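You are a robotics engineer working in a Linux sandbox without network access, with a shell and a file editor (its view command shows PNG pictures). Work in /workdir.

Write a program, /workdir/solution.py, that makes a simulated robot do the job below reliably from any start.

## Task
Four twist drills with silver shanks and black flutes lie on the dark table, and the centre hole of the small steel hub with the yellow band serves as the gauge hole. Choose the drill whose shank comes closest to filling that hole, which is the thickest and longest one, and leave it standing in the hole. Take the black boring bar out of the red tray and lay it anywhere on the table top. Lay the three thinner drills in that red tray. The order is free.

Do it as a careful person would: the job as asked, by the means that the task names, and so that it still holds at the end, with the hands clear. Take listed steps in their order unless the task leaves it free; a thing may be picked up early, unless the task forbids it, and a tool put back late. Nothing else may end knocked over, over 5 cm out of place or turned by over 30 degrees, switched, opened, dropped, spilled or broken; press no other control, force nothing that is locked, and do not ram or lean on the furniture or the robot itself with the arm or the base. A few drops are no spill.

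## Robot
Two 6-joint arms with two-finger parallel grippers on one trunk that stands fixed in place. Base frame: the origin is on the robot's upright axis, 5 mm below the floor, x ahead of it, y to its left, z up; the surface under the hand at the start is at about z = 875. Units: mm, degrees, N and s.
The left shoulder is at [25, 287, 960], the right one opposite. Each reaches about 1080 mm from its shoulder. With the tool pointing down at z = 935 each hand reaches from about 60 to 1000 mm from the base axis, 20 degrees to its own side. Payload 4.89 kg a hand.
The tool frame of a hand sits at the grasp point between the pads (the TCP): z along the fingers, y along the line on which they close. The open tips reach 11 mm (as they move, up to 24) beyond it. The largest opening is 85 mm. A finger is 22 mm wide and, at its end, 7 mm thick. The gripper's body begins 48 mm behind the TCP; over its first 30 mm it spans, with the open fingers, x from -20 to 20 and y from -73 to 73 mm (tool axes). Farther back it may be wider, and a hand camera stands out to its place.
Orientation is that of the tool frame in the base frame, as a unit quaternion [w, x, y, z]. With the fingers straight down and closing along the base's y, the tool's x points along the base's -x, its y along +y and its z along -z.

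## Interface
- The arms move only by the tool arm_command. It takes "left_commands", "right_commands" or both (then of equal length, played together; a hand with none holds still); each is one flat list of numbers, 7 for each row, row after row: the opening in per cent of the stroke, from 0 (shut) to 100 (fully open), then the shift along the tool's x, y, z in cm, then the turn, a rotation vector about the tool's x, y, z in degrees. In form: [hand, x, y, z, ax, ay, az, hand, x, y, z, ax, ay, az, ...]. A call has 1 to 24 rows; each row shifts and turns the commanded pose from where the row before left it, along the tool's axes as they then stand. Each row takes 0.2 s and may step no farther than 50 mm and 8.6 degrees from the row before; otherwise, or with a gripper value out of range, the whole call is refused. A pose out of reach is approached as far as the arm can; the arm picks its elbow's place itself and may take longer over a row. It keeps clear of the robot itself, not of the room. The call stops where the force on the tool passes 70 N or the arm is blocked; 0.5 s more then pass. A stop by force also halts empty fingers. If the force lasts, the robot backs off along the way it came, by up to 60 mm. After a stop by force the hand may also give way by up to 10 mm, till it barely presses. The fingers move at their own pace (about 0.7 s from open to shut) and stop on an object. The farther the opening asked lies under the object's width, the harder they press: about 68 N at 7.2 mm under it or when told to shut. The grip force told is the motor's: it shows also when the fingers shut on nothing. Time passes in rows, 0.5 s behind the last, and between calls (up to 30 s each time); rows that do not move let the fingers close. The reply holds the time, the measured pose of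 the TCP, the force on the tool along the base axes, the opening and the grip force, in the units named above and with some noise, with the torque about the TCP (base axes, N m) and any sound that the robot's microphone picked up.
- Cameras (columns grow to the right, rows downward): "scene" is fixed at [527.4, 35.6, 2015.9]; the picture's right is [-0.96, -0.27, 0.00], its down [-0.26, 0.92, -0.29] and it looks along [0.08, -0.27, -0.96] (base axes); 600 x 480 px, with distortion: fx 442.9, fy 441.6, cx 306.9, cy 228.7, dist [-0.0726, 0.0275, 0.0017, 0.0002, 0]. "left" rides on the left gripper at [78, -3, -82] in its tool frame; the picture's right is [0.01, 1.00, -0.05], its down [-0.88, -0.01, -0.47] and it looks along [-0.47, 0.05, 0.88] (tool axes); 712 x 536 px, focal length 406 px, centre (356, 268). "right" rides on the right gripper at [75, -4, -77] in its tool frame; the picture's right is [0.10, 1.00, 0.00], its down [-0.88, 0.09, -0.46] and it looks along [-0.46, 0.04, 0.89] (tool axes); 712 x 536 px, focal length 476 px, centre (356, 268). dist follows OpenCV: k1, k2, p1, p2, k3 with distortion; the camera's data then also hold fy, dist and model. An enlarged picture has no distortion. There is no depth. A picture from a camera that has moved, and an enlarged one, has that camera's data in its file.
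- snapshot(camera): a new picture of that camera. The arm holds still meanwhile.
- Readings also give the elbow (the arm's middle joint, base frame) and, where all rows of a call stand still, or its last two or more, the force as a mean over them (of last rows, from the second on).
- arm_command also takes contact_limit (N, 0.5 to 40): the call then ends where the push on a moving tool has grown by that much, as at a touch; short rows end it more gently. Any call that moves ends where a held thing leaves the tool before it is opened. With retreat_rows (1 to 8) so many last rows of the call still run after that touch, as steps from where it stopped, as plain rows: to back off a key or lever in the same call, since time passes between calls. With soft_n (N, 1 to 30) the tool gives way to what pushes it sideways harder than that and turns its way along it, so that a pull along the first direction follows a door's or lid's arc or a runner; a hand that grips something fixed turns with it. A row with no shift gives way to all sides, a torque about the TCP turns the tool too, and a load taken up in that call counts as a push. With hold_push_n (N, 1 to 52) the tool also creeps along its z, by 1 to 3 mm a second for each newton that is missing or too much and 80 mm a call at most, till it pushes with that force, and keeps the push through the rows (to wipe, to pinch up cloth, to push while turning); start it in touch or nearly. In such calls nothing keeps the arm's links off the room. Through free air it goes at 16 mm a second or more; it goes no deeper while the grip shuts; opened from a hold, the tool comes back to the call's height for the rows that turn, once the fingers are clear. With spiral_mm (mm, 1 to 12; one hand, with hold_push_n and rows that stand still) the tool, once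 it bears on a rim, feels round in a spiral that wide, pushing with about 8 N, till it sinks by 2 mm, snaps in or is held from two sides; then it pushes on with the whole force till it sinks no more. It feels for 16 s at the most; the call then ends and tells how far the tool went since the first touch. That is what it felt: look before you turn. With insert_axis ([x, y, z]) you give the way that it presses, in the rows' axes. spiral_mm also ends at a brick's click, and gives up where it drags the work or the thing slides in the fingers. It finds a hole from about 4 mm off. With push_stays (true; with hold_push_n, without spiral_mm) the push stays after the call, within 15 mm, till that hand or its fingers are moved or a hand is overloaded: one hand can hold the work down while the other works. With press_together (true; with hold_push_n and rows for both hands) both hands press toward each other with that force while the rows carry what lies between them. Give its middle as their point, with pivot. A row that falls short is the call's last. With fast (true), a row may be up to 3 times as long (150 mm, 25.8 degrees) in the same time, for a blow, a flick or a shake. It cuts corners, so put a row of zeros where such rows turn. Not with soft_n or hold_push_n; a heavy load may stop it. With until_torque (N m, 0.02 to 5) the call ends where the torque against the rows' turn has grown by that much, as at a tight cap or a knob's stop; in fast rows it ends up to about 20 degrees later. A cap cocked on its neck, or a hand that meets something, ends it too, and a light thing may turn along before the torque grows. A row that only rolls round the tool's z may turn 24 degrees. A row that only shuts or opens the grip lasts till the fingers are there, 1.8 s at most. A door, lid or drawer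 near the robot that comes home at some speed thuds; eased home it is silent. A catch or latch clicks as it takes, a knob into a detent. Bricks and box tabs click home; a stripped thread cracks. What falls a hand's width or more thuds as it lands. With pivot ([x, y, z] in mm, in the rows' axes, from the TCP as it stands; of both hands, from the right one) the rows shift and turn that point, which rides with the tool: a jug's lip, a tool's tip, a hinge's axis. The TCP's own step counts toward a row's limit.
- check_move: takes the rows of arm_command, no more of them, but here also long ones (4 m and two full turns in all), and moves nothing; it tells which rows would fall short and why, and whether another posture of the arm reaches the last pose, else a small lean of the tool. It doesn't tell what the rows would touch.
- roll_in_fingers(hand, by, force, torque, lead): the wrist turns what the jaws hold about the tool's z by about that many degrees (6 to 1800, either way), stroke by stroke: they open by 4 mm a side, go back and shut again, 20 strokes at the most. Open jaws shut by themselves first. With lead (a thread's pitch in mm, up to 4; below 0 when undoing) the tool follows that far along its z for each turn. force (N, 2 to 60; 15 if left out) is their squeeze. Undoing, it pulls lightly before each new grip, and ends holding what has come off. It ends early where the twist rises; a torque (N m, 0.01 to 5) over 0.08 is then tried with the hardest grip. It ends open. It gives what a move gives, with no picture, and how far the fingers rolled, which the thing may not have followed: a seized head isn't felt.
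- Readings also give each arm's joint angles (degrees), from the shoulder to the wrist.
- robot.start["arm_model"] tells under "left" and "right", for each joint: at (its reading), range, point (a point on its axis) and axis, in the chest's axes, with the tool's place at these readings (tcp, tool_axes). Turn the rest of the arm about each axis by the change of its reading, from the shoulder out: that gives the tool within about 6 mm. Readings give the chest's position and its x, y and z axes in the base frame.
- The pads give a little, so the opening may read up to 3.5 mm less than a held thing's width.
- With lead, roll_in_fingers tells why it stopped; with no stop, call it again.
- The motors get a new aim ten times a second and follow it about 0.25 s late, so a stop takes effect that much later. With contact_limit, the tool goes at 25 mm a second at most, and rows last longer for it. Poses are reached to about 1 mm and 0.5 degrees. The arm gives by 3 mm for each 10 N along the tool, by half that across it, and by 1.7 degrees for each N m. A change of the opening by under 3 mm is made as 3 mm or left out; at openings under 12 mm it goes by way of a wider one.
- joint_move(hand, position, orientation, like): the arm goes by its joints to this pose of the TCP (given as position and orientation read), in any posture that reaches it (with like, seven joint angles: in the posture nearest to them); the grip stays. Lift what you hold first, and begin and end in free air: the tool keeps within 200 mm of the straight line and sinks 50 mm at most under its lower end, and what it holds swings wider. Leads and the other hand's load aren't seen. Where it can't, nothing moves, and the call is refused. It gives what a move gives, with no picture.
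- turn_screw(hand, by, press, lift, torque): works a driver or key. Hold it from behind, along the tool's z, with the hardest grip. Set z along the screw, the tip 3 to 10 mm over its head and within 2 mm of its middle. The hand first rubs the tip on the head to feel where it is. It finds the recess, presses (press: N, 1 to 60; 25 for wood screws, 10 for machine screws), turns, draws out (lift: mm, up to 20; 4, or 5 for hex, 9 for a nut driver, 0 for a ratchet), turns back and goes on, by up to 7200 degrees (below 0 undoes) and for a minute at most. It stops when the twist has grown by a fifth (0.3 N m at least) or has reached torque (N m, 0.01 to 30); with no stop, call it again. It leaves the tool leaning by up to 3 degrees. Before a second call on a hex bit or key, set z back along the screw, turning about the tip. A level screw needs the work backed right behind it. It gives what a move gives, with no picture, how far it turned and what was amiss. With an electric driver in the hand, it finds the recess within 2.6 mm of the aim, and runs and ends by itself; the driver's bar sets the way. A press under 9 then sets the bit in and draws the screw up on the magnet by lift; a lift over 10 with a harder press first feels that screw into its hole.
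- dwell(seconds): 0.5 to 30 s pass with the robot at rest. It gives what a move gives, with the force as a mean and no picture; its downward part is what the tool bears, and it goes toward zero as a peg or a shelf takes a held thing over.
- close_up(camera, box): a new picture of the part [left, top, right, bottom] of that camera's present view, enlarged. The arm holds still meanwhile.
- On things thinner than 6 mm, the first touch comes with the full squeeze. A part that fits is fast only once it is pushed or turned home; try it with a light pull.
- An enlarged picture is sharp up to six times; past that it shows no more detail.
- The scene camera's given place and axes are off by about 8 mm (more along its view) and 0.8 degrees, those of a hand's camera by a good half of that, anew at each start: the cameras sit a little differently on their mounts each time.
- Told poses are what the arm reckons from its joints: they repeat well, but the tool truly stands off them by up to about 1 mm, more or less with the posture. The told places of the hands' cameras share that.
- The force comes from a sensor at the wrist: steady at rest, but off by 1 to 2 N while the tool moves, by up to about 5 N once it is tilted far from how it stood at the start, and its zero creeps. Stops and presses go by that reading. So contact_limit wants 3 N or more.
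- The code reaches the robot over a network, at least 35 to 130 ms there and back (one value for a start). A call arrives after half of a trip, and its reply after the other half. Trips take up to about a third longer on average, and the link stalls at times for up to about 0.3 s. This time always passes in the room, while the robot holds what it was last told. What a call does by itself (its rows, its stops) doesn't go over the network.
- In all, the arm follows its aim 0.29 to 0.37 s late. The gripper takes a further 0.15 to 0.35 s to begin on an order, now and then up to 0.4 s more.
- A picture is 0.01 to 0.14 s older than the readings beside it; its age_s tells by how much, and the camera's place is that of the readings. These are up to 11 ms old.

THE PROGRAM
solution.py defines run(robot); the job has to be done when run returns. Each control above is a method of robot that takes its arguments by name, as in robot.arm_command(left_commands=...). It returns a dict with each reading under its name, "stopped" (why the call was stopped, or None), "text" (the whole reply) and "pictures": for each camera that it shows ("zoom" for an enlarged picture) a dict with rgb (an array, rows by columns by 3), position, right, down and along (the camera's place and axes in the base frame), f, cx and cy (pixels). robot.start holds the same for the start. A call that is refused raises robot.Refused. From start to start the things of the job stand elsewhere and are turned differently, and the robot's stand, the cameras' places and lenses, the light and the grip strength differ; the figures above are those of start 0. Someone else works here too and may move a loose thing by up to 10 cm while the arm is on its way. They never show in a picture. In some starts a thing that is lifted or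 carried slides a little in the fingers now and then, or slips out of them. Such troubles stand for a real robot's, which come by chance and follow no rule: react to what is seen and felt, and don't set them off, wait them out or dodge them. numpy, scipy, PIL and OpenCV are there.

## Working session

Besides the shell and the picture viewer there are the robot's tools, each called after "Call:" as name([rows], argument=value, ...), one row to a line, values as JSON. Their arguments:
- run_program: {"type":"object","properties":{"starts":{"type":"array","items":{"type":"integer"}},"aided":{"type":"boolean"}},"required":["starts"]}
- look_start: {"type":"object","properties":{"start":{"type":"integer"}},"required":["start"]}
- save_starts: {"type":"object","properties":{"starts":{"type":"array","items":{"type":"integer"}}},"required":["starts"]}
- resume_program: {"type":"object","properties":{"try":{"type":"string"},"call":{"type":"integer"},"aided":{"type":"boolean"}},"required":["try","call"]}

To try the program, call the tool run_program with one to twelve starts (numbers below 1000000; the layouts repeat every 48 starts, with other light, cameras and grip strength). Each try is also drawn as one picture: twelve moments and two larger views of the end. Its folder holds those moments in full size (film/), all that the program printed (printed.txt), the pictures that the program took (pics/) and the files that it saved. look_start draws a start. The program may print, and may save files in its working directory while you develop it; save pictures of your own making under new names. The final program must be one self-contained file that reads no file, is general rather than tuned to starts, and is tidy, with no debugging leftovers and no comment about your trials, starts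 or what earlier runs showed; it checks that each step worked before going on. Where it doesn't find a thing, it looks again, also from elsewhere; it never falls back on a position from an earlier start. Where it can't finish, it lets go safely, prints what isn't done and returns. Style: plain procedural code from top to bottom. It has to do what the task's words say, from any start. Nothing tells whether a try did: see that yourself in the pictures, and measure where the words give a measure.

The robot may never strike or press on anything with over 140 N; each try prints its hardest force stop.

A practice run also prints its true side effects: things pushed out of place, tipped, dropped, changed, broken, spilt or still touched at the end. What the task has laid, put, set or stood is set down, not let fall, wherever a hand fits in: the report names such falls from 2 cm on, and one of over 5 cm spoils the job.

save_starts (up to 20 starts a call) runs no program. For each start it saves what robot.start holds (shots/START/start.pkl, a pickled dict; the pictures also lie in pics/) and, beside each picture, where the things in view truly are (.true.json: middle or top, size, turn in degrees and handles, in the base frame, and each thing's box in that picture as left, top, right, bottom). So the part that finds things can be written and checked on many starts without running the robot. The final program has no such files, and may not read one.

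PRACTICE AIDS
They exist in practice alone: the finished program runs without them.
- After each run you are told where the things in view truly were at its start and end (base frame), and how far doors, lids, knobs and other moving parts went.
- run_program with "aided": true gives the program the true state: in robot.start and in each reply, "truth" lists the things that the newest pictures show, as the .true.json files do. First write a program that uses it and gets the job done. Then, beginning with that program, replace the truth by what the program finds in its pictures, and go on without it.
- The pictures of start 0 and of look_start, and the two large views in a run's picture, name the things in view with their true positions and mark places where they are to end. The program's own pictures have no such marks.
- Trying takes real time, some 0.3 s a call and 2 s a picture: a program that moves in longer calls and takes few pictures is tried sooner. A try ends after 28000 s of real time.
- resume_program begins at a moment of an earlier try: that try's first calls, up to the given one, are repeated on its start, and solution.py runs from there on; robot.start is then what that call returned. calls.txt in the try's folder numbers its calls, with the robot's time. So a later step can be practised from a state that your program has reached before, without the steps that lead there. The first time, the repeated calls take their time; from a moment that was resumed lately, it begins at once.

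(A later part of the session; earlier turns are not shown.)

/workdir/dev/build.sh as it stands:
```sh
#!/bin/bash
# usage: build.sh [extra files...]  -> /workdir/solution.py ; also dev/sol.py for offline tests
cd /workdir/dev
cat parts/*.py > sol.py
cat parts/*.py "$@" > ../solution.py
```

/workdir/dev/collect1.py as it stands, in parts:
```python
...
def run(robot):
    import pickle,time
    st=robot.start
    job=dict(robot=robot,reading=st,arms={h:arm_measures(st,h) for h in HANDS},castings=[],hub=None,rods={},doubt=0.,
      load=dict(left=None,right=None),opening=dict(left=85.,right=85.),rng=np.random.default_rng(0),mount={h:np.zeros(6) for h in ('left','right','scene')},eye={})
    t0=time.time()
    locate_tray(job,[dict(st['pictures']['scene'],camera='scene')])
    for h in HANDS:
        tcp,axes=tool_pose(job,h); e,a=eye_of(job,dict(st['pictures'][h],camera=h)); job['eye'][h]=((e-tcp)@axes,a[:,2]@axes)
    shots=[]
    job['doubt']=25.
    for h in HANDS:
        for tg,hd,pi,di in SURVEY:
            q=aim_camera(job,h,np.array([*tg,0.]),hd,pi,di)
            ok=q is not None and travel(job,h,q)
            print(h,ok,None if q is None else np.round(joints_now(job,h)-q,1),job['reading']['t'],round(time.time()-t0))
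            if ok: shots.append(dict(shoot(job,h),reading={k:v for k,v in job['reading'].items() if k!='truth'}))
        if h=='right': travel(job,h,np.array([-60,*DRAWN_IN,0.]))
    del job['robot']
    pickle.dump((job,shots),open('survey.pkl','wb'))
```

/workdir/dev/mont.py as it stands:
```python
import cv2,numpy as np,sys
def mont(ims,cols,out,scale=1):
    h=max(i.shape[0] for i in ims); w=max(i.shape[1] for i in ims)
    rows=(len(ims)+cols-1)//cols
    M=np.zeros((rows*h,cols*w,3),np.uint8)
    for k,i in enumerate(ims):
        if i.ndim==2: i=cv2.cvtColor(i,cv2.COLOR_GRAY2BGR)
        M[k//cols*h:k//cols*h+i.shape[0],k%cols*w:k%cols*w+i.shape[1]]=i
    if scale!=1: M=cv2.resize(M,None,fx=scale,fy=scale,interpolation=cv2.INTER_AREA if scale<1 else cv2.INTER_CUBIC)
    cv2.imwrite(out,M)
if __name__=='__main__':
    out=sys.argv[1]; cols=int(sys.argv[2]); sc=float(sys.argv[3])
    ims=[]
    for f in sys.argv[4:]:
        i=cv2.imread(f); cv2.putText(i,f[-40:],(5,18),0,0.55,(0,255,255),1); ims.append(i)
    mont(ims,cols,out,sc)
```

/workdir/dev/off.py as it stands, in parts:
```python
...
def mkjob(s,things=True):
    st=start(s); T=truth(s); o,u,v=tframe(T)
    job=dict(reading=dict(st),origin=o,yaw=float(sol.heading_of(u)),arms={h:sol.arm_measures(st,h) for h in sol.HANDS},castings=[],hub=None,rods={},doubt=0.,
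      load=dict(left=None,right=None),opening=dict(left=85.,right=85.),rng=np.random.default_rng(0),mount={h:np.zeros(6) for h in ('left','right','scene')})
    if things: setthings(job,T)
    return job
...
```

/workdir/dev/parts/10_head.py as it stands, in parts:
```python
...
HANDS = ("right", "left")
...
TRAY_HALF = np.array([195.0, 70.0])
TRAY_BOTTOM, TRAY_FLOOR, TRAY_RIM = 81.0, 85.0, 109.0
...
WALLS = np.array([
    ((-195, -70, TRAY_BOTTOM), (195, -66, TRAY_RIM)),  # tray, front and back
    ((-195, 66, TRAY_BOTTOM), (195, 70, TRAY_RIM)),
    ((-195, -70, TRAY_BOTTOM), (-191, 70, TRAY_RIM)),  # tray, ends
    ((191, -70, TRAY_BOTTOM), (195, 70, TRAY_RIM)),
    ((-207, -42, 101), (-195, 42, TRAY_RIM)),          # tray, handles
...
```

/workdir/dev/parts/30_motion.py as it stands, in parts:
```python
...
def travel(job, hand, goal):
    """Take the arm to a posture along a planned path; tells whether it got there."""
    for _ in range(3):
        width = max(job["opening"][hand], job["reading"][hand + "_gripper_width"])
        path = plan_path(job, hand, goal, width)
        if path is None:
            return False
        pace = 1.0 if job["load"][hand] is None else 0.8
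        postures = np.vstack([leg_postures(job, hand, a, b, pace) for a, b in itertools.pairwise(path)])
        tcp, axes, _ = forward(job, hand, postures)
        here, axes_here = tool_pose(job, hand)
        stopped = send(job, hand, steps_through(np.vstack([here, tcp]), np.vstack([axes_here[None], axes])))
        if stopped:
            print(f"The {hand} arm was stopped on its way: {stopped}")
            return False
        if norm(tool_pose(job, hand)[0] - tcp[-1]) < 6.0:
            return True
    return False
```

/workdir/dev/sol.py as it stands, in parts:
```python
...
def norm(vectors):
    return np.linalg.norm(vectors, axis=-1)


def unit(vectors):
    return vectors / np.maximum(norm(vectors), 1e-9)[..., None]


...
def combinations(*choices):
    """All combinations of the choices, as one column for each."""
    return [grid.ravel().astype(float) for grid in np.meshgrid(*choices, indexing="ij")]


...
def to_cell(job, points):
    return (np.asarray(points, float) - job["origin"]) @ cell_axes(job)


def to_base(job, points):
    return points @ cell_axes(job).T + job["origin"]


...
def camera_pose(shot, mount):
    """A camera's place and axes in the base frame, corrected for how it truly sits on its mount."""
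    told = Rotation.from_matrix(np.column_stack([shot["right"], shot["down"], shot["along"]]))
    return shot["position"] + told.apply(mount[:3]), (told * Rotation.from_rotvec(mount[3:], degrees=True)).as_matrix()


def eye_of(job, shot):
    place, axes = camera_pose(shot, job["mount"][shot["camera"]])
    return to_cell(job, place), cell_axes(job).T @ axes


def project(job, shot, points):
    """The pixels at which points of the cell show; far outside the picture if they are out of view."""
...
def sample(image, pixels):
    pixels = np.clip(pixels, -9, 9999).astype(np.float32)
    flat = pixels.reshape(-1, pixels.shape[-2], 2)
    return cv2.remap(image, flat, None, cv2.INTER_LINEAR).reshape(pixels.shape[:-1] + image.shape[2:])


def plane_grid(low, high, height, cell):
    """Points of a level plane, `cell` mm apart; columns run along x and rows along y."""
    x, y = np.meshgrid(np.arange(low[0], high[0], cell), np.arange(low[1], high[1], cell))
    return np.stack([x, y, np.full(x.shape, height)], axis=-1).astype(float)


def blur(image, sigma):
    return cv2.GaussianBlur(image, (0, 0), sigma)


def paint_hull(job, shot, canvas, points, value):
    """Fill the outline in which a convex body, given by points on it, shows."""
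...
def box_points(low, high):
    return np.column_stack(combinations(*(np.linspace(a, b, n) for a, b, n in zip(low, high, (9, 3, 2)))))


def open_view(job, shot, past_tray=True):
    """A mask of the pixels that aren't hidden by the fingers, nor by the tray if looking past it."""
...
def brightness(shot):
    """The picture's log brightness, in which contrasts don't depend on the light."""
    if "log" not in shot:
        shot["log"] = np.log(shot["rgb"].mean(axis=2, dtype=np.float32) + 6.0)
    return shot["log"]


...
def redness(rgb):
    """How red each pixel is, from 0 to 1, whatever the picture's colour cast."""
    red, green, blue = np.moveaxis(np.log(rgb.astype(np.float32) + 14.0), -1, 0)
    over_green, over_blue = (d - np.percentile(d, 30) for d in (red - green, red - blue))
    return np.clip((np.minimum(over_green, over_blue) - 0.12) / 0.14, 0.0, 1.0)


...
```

Call:
run_program(starts=[43,33,3,13], aided=true)

```text
start 43: the program ran to its end; ended at 40 s after 21 calls; force stops 0; side effects: none; picture: runs/007_start43/film.png
truly, at the start (base frame, mm): boring bar middle [681.0, -312.0, 968.0], turned -89.0 degrees; bay 7 table top [428.0, -669.0, 874.0], turned -177.0 degrees; twist drill middle [441.0, -246.0, 879.0], turned -117.0 degrees; red tool tray top [685.0, -392.0, 958.0], turned -87.0 degrees; twist drill middle [638.0, -287.0, 878.0], turned 166.0 degrees; twist drill middle [664.0, -358.0, 877.0], turned -166.0 degrees; twist drill middle [587.0, -417.0, 881.0], turned -2.0 degrees; hub bore top [415.0, -362.0, 883.0], turned 164.0 degrees; leak master hub middle [415.0, -362.0, 896.0], turned 141.0 degrees; red tool tray middle [685.0, -392.0, 968.0], turned -87.0 degrees; carrier casting middle [599.0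, -711.0, 896.0], turned -46.0 degrees
truly, at the end (base frame, mm): boring bar middle [681.0, -312.0, 968.0], turned -89.0 degrees; bay 7 table top [428.0, -669.0, 874.0], turned -177.0 degrees; twist drill middle [441.0, -246.0, 879.0], turned -117.0 degrees; red tool tray top [685.0, -392.0, 958.0], turned -87.0 degrees; twist drill middle [638.0, -287.0, 878.0], turned 166.0 degrees; twist drill middle [664.0, -358.0, 877.0], turned -166.0 degrees; twist drill middle [587.0, -417.0, 881.0], turned -2.0 degrees; hub bore top [415.0, -362.0, 883.0], turned 164.0 degrees; leak master hub middle [415.0, -362.0, 896.0], turned 141.0 degrees; red tool tray middle [685.0, -392.0, 968.0], turned -87.0 degrees
right True [ 0.2  0.2 -0.1 -0.1  0.3  0. ] 3.0 3
right True [-0.1 -0.   0.2 -0.  -0.1 -0.2] 5.7 6
right True [-0.4 -0.1  0.   0.  -0.5 -0.3] 8.8 10
right True [0.3 0.1 0.1 0.2 0.2 0.6] 13.2 15
right True [ 0.2  0.2 -0.2 -0.1  0.2  0. ] 16.5 18
left True [-0.  -0.1 -0.  -0.2 -0.1  0.1] 22.8 25
left True [ 0.1 -0.1  0.4  0.3  0.4 -0. ] 26.2 29
left True [-0.1  0.1 -0.3 -0.6 -0.3 -0.5] 30.7 34
left True [ 0.   0.1 -0.3 -0.2  0.   0.3] 36.2 40
left True [-0.   0.1 -0.1  0.  -0.2 -0.2] 39.8 44

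start 33: the program ran to its end; ended at 37 s after 21 calls; force stops 0; side effects: none; picture: runs/007_start33/film.png
truly, at the start (base frame, mm): boring bar middle [761.0, 87.0, 957.0], turned -48.0 degrees; bay 7 table top [808.0, -349.0, 862.0], turned -136.0 degrees; twist drill middle [647.0, 114.0, 868.0], turned -120.0 degrees; red tool tray top [816.0, 29.0, 947.0], turned -46.0 degrees; twist drill middle [698.0, 57.0, 867.0], turned -136.0 degrees; twist drill middle [782.0, 15.0, 866.0], turned -146.0 degrees; twist drill middle [728.0, -178.0, 870.0], turned -52.0 degrees; hub bore top [492.0, -129.0, 872.0], turned 98.0 degrees; leak master hub middle [492.0, -129.0, 885.0], turned 75.0 degrees; red tool tray middle [816.0, 29.0, 957.0], turned -46.0 degrees; job card middle [805.0, 158.0, 1412.0], turned -46.0 degrees
truly, at the end (base frame, mm): boring bar middle [761.0, 87.0, 957.0], turned -48.0 degrees; bay 7 table top [808.0, -349.0, 862.0], turned -136.0 degrees; red tool tray top [816.0, 29.0, 947.0], turned -46.0 degrees; twist drill middle [698.0, 57.0, 867.0], turned -136.0 degrees; twist drill middle [782.0, 15.0, 866.0], turned -146.0 degrees; twist drill middle [728.0, -178.0, 870.0], turned -52.0 degrees; hub bore top [492.0, -129.0, 872.0], turned 98.0 degrees; leak master hub middle [492.0, -129.0, 885.0], turned 75.0 degrees; red tool tray middle [816.0, 29.0, 957.0], turned -46.0 degrees
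right True [ 0.1 -0.  -0.1 -0.1  0.3  0. ] 3.2 4
right True [-0.2 -0.1  0.2  0.1 -0.4 -0.1] 5.8 7
right True [-0.1  0.1 -0.2 -0.4 -0.3  0.1] 8.8 10
right True [ 0.2 -0.1  0.3  0.3  0.2 -0.1] 12.9 15
right True [ 0.1  0.1 -0.1  0.   0.2 -0. ] 15.5 18
left True [ 0.1 -0.   0.1  0.1  0.  -0.2] 23.1 26
left True [-0.1  0.2 -0.2 -0.3 -0.   0.2] 25.3 29
left True [-0.2 -0.3  0.6  0.4 -0.3 -0.2] 29.7 33
left True [ 0.1 -0.2  0.3  0.3 -0.   0.4] 34.7 39
left True [-0.1  0.  -0.1 -0.2 -0.2  0.1] 37.3 42

start 3: the program ran to its end; ended at 38 s after 21 calls; force stops 0; side effects: none; picture: runs/007_start3/film.png
truly, at the start (base frame, mm): boring bar middle [817.0, 209.0, 961.0], turned -41.0 degrees; bay 7 table top [918.0, -217.0, 867.0], turned -129.0 degrees; twist drill middle [658.0, 62.0, 872.0], turned 88.0 degrees; red tool tray top [879.0, 159.0, 952.0], turned -39.0 degrees; twist drill middle [727.0, 132.0, 871.0], turned 153.0 degrees; twist drill middle [882.0, -11.0, 870.0], turned 103.0 degrees; twist drill middle [869.0, -172.0, 874.0], turned 115.0 degrees; hub bore top [728.0, -204.0, 877.0], turned 50.0 degrees; leak master hub middle [728.0, -204.0, 889.0], turned 28.0 degrees; job card middle [852.0, 285.0, 1417.0], turned -39.0 degrees; red tool tray middle [879.0, 159.0, 962.0], turned -39.0 degrees
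truly, at the end (base frame, mm): boring bar middle [817.0, 209.0, 961.0], turned -41.0 degrees; bay 7 table top [918.0, -217.0, 867.0], turned -129.0 degrees; twist drill middle [658.0, 62.0, 872.0], turned 88.0 degrees; red tool tray top [879.0, 159.0, 952.0], turned -39.0 degrees; twist drill middle [727.0, 132.0, 871.0], turned 153.0 degrees; twist drill middle [882.0, -11.0, 870.0], turned 103.0 degrees; twist drill middle [869.0, -172.0, 874.0], turned 115.0 degrees; hub bore top [728.0, -204.0, 877.0], turned 50.0 degrees; red tool tray middle [879.0, 159.0, 962.0], turned -39.0 degrees; leak master hub middle [728.0, -204.0, 889.0], turned 28.0 degrees
right True [-0.  -0.  -0.1 -0.2 -0.1  0.2] 3.5 4
right True [-0.   0.  -0.1 -0.   0.1  0. ] 6.1 7
right True [ 0.  -0.4  0.4  0.4  0.  -0.3] 9.1 11
right True [ 0.  -0.2  0.3  0.4  0.2 -0.1] 13.3 16
right True [-0.   0.2 -0.5 -0.6  0.1  0.2] 16.1 20
left True [ 0.1  0.1 -0.2 -0.2  0.1 -0.1] 24.8 28
left True [ 0.   0.  -0.2 -0.3  0.2  0.4] 27.1 31
left True [-0.1 -0.3  0.7  0.5 -0.2 -0.1] 30.9 35
left True [ 0.1  0.5 -1.  -0.8  0.1 -0.2] 35.1 40
left True [-0.  -0.1  0.4  0.7 -0.1 -0. ] 37.7 43

start 13: the program ran to its end; ended at 41 s after 22 calls; force stops 0; side effects: none; picture: runs/007_start13/film.png
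truly, at the start (base frame, mm): boring bar middle [356.0, 648.0, 967.0], turned 2.0 degrees; bay 7 table top [720.0, 405.0, 872.0], turned -86.0 degrees; twist drill middle [250.0, 513.0, 877.0], turned 96.0 degrees; red tool tray top [436.0, 654.0, 957.0], turned 4.0 degrees; twist drill middle [338.0, 494.0, 876.0], turned 51.0 degrees; twist drill middle [428.0, 572.0, 875.0], turned -102.0 degrees; twist drill middle [594.0, 405.0, 879.0], turned -120.0 degrees; hub bore top [365.0, 305.0, 882.0], turned -75.0 degrees; red tool tray middle [436.0, 654.0, 967.0], turned 4.0 degrees; leak master hub middle [365.0, 305.0, 894.0], turned -97.0 degrees; job card middle [330.0, 728.0, 1422.0], turned 4.0 degrees
truly, at the end (base frame, mm): boring bar middle [356.0, 648.0, 967.0], turned 2.0 degrees; bay 7 table top [720.0, 405.0, 872.0], turned -86.0 degrees; twist drill middle [250.0, 513.0, 877.0], turned 96.0 degrees; red tool tray top [436.0, 654.0, 957.0], turned 4.0 degrees; twist drill middle [338.0, 494.0, 876.0], turned 51.0 degrees; twist drill middle [428.0, 572.0, 875.0], turned -102.0 degrees; twist drill middle [594.0, 405.0, 879.0], turned -120.0 degrees; hub bore top [365.0, 305.0, 882.0], turned -75.0 degrees; leak master hub middle [365.0, 305.0, 894.0], turned -97.0 degrees; red tool tray middle [436.0, 654.0, 967.0], turned 4.0 degrees
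right True [ 0.1 -0.   0.2  0.5  0.1  0.2] 4.4 4
right True [ 0.   0.2 -0.3 -0.5 -0.  -0.3] 7.1 8
right True [-0.1 -0.6  1.2  0.7 -0.2  0.1] 9.5 11
right True [ 0.   0.  -0.1 -0.1  0.1  0.2] 13.2 15
right True [ 0.1  0.2 -0.3 -0.2  0.  -0. ] 17.0 19
left True [-0.1  0.1 -0.  -0.2 -0.1 -0.1] 28.7 31
left True [-0.1 -0.1 -0.  -0.  -0.  -0. ] 31.3 35
left True [ 0.2 -0.1  0.3  0.3  0.2  0.4] 34.4 38
left True [-0.3  0.1 -0.2 -0.5 -0.2 -0.6] 38.6 43
left True [ 0.1 -0.   0.1  0.3  0.2  0.2] 41.2 46
```

```bash
df -h /workdir | tail -1
```

```text
/dev/vda        252G  1.8G   80G   3% /
```

```bash
cd /workdir; python3 dev/mont.py view/a.png 4 0.66 $(ls runs/007_start33/pics/*.png | tail -10) shots/139/pics/000_scene.png shots/1002/pics/000_scene.png
```

```text
(no output)
```

View /workdir/view/a.png

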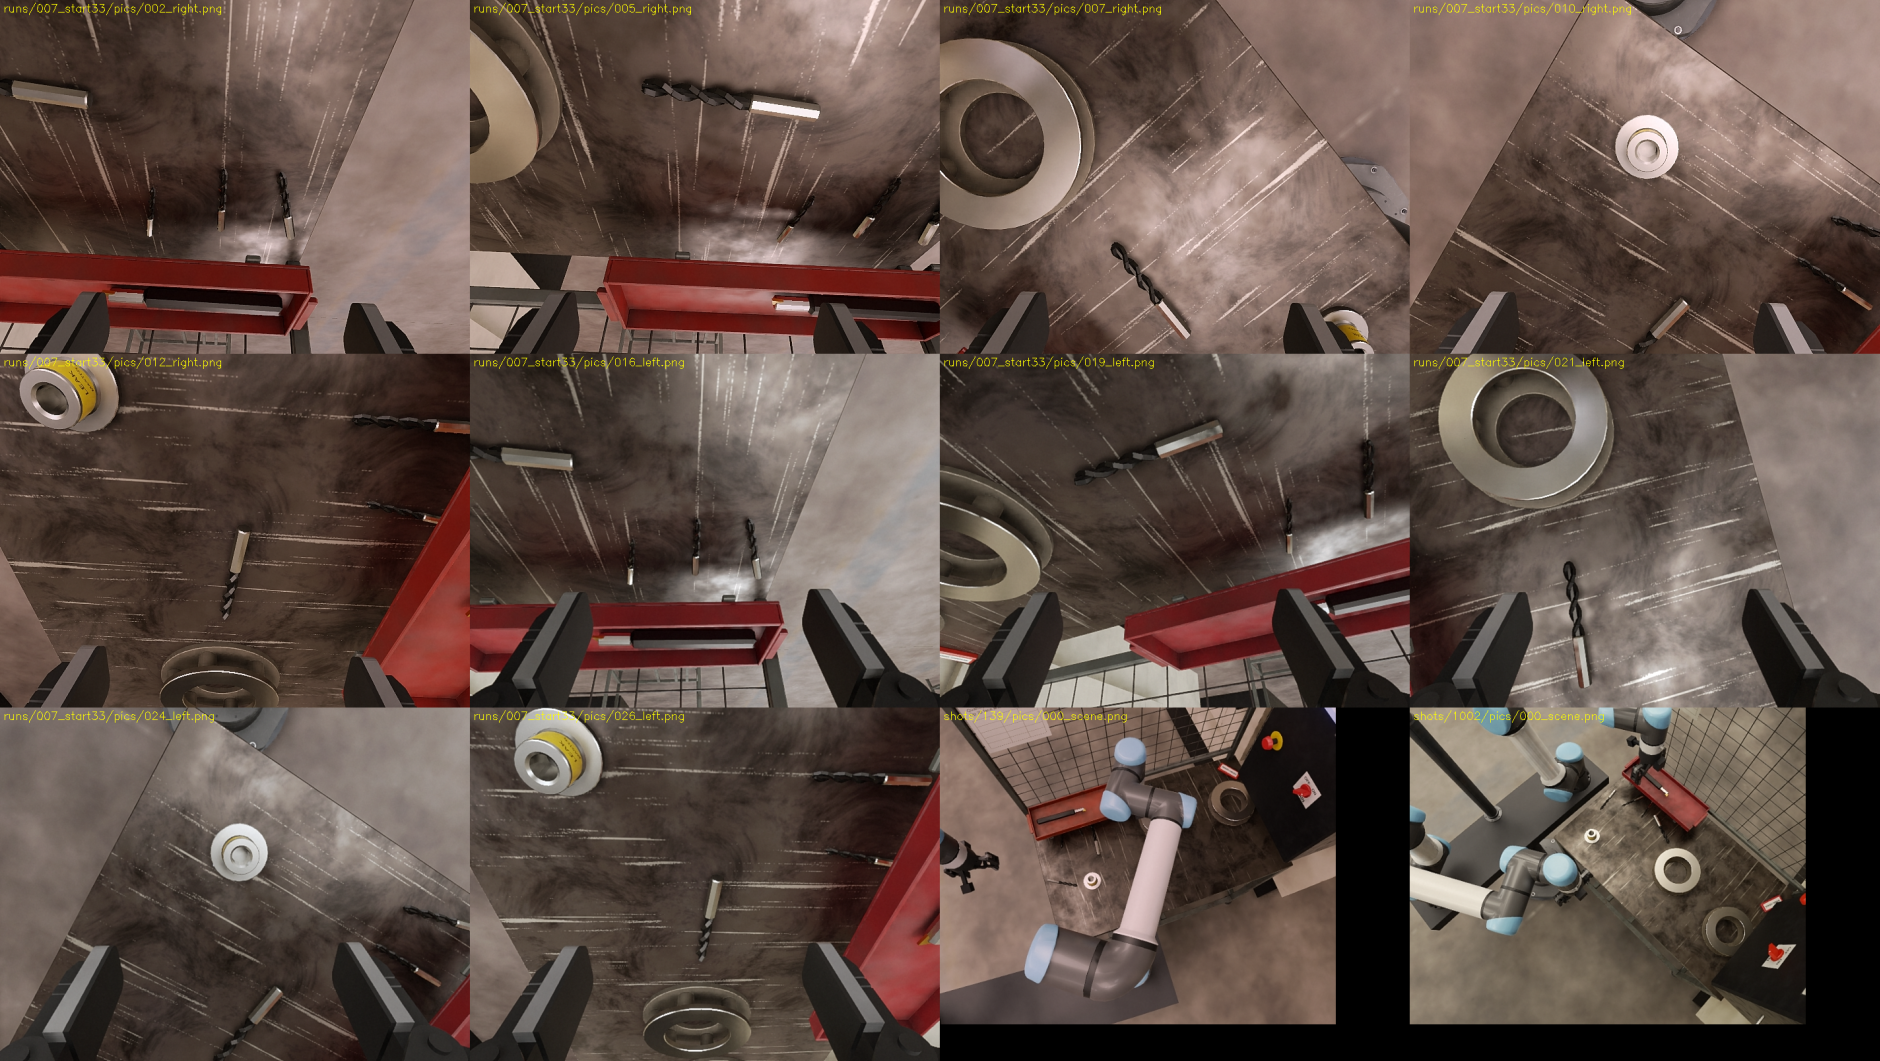

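```bash
cd /workdir/dev; cat > parts/45_calib.py <<'E'
def table_texture(job, shot, grid):
    """The table's fine markings as seen from straight above, and where they can be trusted."""
    pixels = project(job, shot, grid)
    log = sample(brightness(shot), pixels)
    steep = unit(eye_of(job, shot)[0] - grid)[..., 2] > 0.45
    seen = (sample(open_view(job, shot), pixels) > 0.99) & steep
    return blur(log, 0.9) - blur(log, 5.0), cv2.erode(seen.astype(np.uint8), np.ones((41, 41), np.uint8), borderValue=0)


def matching_marks(first, second, reach, half=17):
    """Pairs of places (column, row) at which two top views show the same marking."""
    (image, mask), (other, other_mask) = first, second
    corners = cv2.goodFeaturesToTrack(image, 90, 0.01, 22, mask=mask & other_mask, blockSize=15)
    other = np.pad(other, reach)
    pairs = []
    for x, y in [] if corners is None else corners[:, 0].astype(int):
        patch = image[y - half:y + half + 1, x - half:x + half + 1]
        area = other[y - half:y + half + 1 + 2 * reach, x - half:x + half + 1 + 2 * reach]
        fit = cv2.matchTemplate(area, patch, cv2.TM_CCOEFF_NORMED)
        _, best, _, (i, j) = cv2.minMaxLoc(fit)
        if best > 0.65 and 0 < min(i, j) and max(i, j) < 2 * reach:
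            fine = [(b - a) / (2 * (2 * best - a - b) + 1e-9) for a, b in (fit[j, [i - 1, i + 1]], fit[[j - 1, j + 1], i])]
            pairs.append(((x, y), (x + i - reach + fine[0], y + j - reach + fine[1])))
    return np.array(pairs, float).reshape(-1, 2, 2)


def mark_misfits(unknowns, sightings):
    """How far apart the two sightings of each marking fall on the table, and the pull of the told mounts."""
    misfits = [unknowns[1:] / np.tile([8.0, 8.0, 8.0, 0.8, 0.8, 0.8], 2) * 0.3]
    for pair in sightings:
        spots = []
        for shot, rays in pair:
            eye, axes = camera_pose(shot, unknowns[1:].reshape(2, 6)[HANDS.index(shot["camera"])])
            rays = rays @ axes.T
            spots.append(eye[:2] + rays[:, :2] * (unknowns[0] - eye[2]) / rays[:, 2:])
        misfits.append((spots[0] - spots[1]).ravel())
    return np.concatenate(misfits)


def calibrate(job, shots):
    """Find the table's height and the hand cameras' true mounts, at which all views of the table agree."""
    low = np.array([-260.0, -520.0, 0.0])
    grid = plane_grid(low, (420, -40), 0.0, 1.0)
    for reach, scales in ((48, (8.0, 3.0, 1.0)), (6, (0.5,))):
        textures = [table_texture(job, shot, grid) for shot in shots]
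        sightings = []
        for a, b in itertools.combinations(range(len(shots)), 2):
            marks = low + np.pad(matching_marks(textures[a], textures[b], reach), ((0, 0), (0, 0), (0, 1)))
            eyes = eye_of(job, shots[a]), eye_of(job, shots[b])
            sightings.append([(shots[k], (marks[:, n] - eye) @ axes) for n, k, (eye, axes) in zip((0, 1), (a, b), eyes)])
        unknowns = np.concatenate([job["origin"][2:], *(job["mount"][hand] for hand in HANDS)])
        for scale in scales:
            fit = least_squares(mark_misfits, unknowns, loss="cauchy", f_scale=scale, x_scale="jac", args=(sightings,))
            unknowns = fit.x
        if np.sum(norm(fit.fun[12:].reshape(-1, 2)) < 1.5) < 40:
            return False
        job["origin"] = np.append(job["origin"][:2], unknowns[0])
        job["mount"].update(zip(HANDS, unknowns[1:].reshape(2, 6)))
        job["fit"] = fit  #DEV
    return True


def tray_contrast(job, shots, images, shift):
    """How sharply the red ends at the tray's outline, were the cell shifted by (x, y, turn)."""
    moved = dict(job, origin=to_base(job, shift * (1, 1, 0)), yaw=job["yaw"] + shift[2])
    body = np.append(-TRAY_HALF, TRAY_BOTTOM), np.append(TRAY_HALF, TRAY_RIM)
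    total = 0.0
    for shot, image in zip(shots, images):
        outline = np.zeros(image.shape, np.uint8)
        for low, high in (body, WALLS[4], WALLS[5]):
            paint_hull(moved, shot, outline, box_points(low, high), 1)
        total += cv2.mean(image, outline)[0] * cv2.countNonZero(outline)
    return total


def fit_tray(job, shots):
    """Settle the cell frame on the tray's outline in calibrated views."""
    excess = [np.sqrt(redness(shot["rgb"]) * np.maximum(shot["rgb"].astype(np.float32) @ np.float32([1, -1, 0]), 0))
              for shot in shots]
    masks = [open_view(job, shot, past_tray=False) for shot in shots]
    for sigma, spans in ((25.0, (130, 60, 6)), (25.0, (40, 20, 4)), (10.0, (12, 8, 2)), (5.0, (4, 4, 0.8)), (5.0, (2, 2, 0.4))):
        images = [mask * (red - blur(red * mask, sigma) / (blur(mask, sigma) + 1e-6)) for red, mask in zip(excess, masks)]
        for axis in (1, 2, 0):
            shifts = np.outer(np.linspace(-1.0, 1.0, 15) * spans[axis], np.eye(3)[axis])
            best = max(shifts, key=lambda shift: tray_contrast(job, shots, images, shift) - 1e-3 * norm(shift))
            job.update(origin=to_base(job, best * (1, 1, 0)), yaw=job["yaw"] + best[2])


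E
./build.sh collect1.py; cat > t_cal.py <<'E'
from off import *
import glob,sys,os
os.makedirs('cal',exist_ok=True)
for f in sorted(glob.glob(sys.argv[1])):
    s=int(f.split('start')[1].split('/')[0]); job,shots=pickle.load(open(f,'rb')); ref=mkjob(s%48)
    o=str(s)
    for sub in ([x for x in shots if x['camera']=='right'],shots):
        t=time.time(); ok=sol.calibrate(job,sub); t1=time.time(); sol.fit_tray(job,sub); r=sol.norm(job['fit'].fun[12:].reshape(-1,2))
        print(s,ok,len(r),(r<1.5).sum(),np.median(r).round(2),sol.to_cell(ref,job['origin']).round(1),round(job['yaw']-ref['yaw'],1),job['mount']['right'].round(1),job['mount']['left'].round(1),round(t1-t,1),round(time.time()-t1,1))
    del job['fit']
    for x in shots: x.pop('log',None)
    pickle.dump((job,shots),open(f'cal/{s}.pkl','wb'))
E
python3 t_cal.py '../runs/007*/survey.pkl'
```

```text
13 True 282 270 0.32 [-0.2  2.4 -1. ] -0.1 [-3.   3.8  5.8  0.6 -0.2 -0.1] [-0.  0.  0.  0.  0.  0.] 1.0 1.5
13 True 1449 1226 0.73 [-0.2  1.2 -1. ] 0.4 [-3.3  3.3  4.9  0.6 -0.3 -0.2] [-1.8  1.5 -4.3  0.1 -0.1 -0.2] 4.1 2.9
3 True 400 365 0.56 [0.4 0.5 0.6] -0.2 [-2.  -1.4 -7.5  0.4 -0.5 -0.1] [-0. -0.  0.  0.  0.  0.] 1.1 1.5
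3 True 1729 1536 0.74 [0.4 0.2 0. ] -0.1 [-2.3 -2.1 -7.1  0.3 -0.5 -0.1] [ 0.3 -3.6  2.3  0.   0.1  0.3] 3.8 3.0
33 True 268 246 0.32 [-0.5  1.  -0.1] 0.0 [ 4.1 -4.3  6.2  0.4  0.2 -0.1] [ 0.  0.  0. -0.  0. -0.] 0.9 1.5
33 True 1584 1444 0.38 [-0.8  0.7  0.7] -0.1 [ 3.6 -3.7  5.7  0.4  0.3 -0.1] [-1.1 -1.1 -0.1 -0.1  0.4  0.1] 3.3 2.8
43 True 301 275 0.55 [-3.1 -0.1 -1.2] 0.1 [-0.7 -0.8 -6.2 -0.5  0.2 -0. ] [-0.  0. -0.  0. -0. -0.] 1.0 1.4
43 True 1511 1344 0.66 [-1.4 -0.7  1.7] 0.2 [-1.3  1.5 -7.5 -0.5  0.2 -0.1] [-2.3 -8.   3.3 -0.2  0.2 -0.1] 3.5 2.9
```

```bash
cd /workdir/dev; cat > t_cal2.py <<'E'
from off import *
from sol import *
import sys
for s in map(int,sys.argv[1:]):
    job,shots=pickle.load(open(f'cal/{s}.pkl','rb')); ref=mkjob(s%48)
    low = np.array([-260.0, -520.0, 0.0]); grid = plane_grid(low, (420, -40), 0.0, 1.0)
    textures = [table_texture(job, shot, grid) for shot in shots]; S=[]
    for a, b in itertools.combinations(range(len(shots)), 2):
        marks = low + np.pad(matching_marks(textures[a], textures[b], 6), ((0, 0), (0, 0), (0, 1)))
        eyes = eye_of(job, shots[a]), eye_of(job, shots[b])
        S.append([(shots[k], (marks[:, n] - eye) @ axes) for n, k, (eye, axes) in zip((0, 1), (a, b), eyes)])
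    def f(x,m):
        X=x[13:].reshape(2,5)*m; SS=[]
        for pair in S:
            pp=[]
            for sh,r in pair:
                k=X[HANDS.index(sh['camera'])]; r=r/r[:,2:]; r2=(r[:,:2]**2).sum(1,keepdims=True)
                r=np.hstack([r[:,:2]*(1+k[0]/100+k[1]/100*r2)*[1,1+k[4]/100]+k[2:4]/430,r[:,2:]]); pp.append((sh,r))
            SS.append(pp)
        return np.concatenate([mark_misfits(x[:13],SS),x[13:]*0.01])
    for m in ([0,0,0,0,0],[1,0,0,0,0],[1,1,0,0,0],[1,1,1,1,1]):
        x=np.concatenate([job['origin'][2:],job['mount']['right'],job['mount']['left'],np.zeros(10)])
        r=least_squares(f,x,loss='cauchy',f_scale=0.5,x_scale='jac',args=(np.array(m),)); x=r.x
        print(s,np.median(norm(r.fun[12:-10].reshape(-1,2))).round(2),(x[0]-ref['origin'][2]).round(1),x[1:7].round(1),x[7:13].round(1),x[13:].round(1))
E
python3 t_cal2.py 13 3 33 43
```

```text
13 0.73 -1.0 [-3.3  3.2  4.9  0.6 -0.3 -0.2] [-1.8  1.4 -4.3  0.1 -0.1 -0.2] [0. 0. 0. 0. 0. 0. 0. 0. 0. 0.]
13 0.72 -1.0 [-3.2  3.5  6.1  0.6 -0.3 -0.2] [-1.7  1.2 -5.4  0.1 -0.1 -0.2] [ 0.5  0.   0.   0.   0.  -0.3  0.   0.   0.   0. ]
13 0.71 -0.9 [-3.2  3.6  6.1  0.6 -0.3 -0.2] [-1.7  1.3 -5.3  0.1 -0.1 -0.2] [ 0.5 -0.1  0.   0.   0.  -0.4  0.4  0.   0.   0. ]
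13 0.69 -0.3 [-3.1  4.8 10.4  1.6 -0.3 -0.2] [-1.5  5.2 -7.   0.1 -0.1 -0.2] [ 2.  -0.1 -0.2  6.2  0.3 -0.7  0.3 -0.3 -5.   0.4]
3 0.75 0.1 [-2.2 -2.  -7.1  0.3 -0.5 -0.1] [ 0.4 -3.5  2.2  0.   0.   0.3] [0. 0. 0. 0. 0. 0. 0. 0. 0. 0.]
3 0.73 0.1 [-2.  -2.7 -9.9  0.2 -0.5 -0. ] [ 0.3 -3.8  1.2 -0.   0.1  0.3] [-0.9  0.   0.   0.   0.  -0.4  0.   0.   0.   0. ]
3 0.72 0.1 [-2.  -2.8 -9.8  0.2 -0.5 -0. ] [ 0.3 -3.9  1.3 -0.   0.1  0.3] [-0.9  0.2 -0.   0.   0.  -0.4  0.3  0.   0.   0. ]
3 0.66 -0.1 [ -1.8  -1.9 -12.5  -0.2  -0.6  -0.1] [ 0.3 -4.1 -2.3 -0.6 -0.   0.3] [-1.6 -0.2  0.1 -3.9  0.2 -1.4 -0.2  0.8 -4.4 -0.1]
33 0.38 0.7 [ 3.5 -3.7  5.6  0.4  0.3 -0.1] [-1.1 -1.1 -0.1 -0.1  0.4  0.1] [0. 0. 0. 0. 0. 0. 0. 0. 0. 0.]
33 0.38 0.7 [ 3.5 -3.5  6.3  0.4  0.3 -0.1] [-1.1 -1.2 -0.5 -0.1  0.4  0.1] [ 0.2 -0.   0.   0.   0.  -0.1  0.   0.   0.   0. ]
33 0.37 0.7 [ 3.5 -3.5  6.3  0.4  0.3 -0.1] [-1.1 -1.2 -0.3 -0.1  0.4  0.1] [ 0.2 -0.1 -0.  -0.   0.  -0.2  0.4  0.   0.   0. ]
33 0.34 0.7 [ 3.5 -4.6  4.7  0.2  0.3 -0.1] [-0.8 -1.4 -2.8 -0.5  0.4  0.1] [-0.2 -0.1 -0.1 -0.2 -0.3 -0.9  0.2 -0.9 -2.3 -0.1]
43 0.66 1.7 [-1.4  1.5 -7.5 -0.5  0.2 -0.1] [-2.3 -8.   3.3 -0.2  0.2 -0.1] [0. 0. 0. 0. 0. 0. 0. 0. 0. 0.]
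43 0.65 1.8 [-1.5  1.8 -6.6 -0.4  0.3 -0.1] [-2.3 -8.6  1.2 -0.3  0.2 -0.1] [ 0.3  0.   0.   0.   0.  -0.7  0.   0.   0.   0. ]
43 0.64 1.7 [-1.4  2.  -6.5 -0.4  0.2 -0.1] [-2.3 -8.7  1.1 -0.3  0.2 -0.1] [ 0.5 -0.6  0.   0.   0.  -0.7  0.1  0.   0.   0. ]
43 0.62 1.8 [-1.4  1.5 -2.8  0.1  0.3 -0.1] [-1.9 -7.6 -0.8 -0.5  0.2 -0.1] [ 1.6 -0.3 -0.3  3.9 -0.1 -1.3 -0.1 -0.2 -2.9  0.3]
```

```bash
cd /workdir/dev; python3 - <<'E'
s=open('parts/30_motion.py').read()
s=s.replace("for a, b in itertools.pairwise(path)])","for a, b in itertools.pairwise(path)] + [goal])")
open('parts/30_motion.py','w').write(s)
s=open('collect1.py').read()
s=s.replace(s.split('\n')[0],"SURVEY = (((-80, -340, 0), 30, 12, 350), ((20, -230, 0), 0, 38, 330), ((-110, -120, 0), 90, 48, 340), ((-20, -10, 85), 90, 25, 290), ((110, -120, 0), 90, 48, 340), ((190, -330, 0), 135, 12, 350))")
s=s.replace("np.array([*tg,0.])","np.array(tg,float)").replace("            print(h,ok","            if not ok: print(h,ok")
open('collect1.py','w').write(s)
E
./build.sh collect1.py
```

```text
(no output)
```

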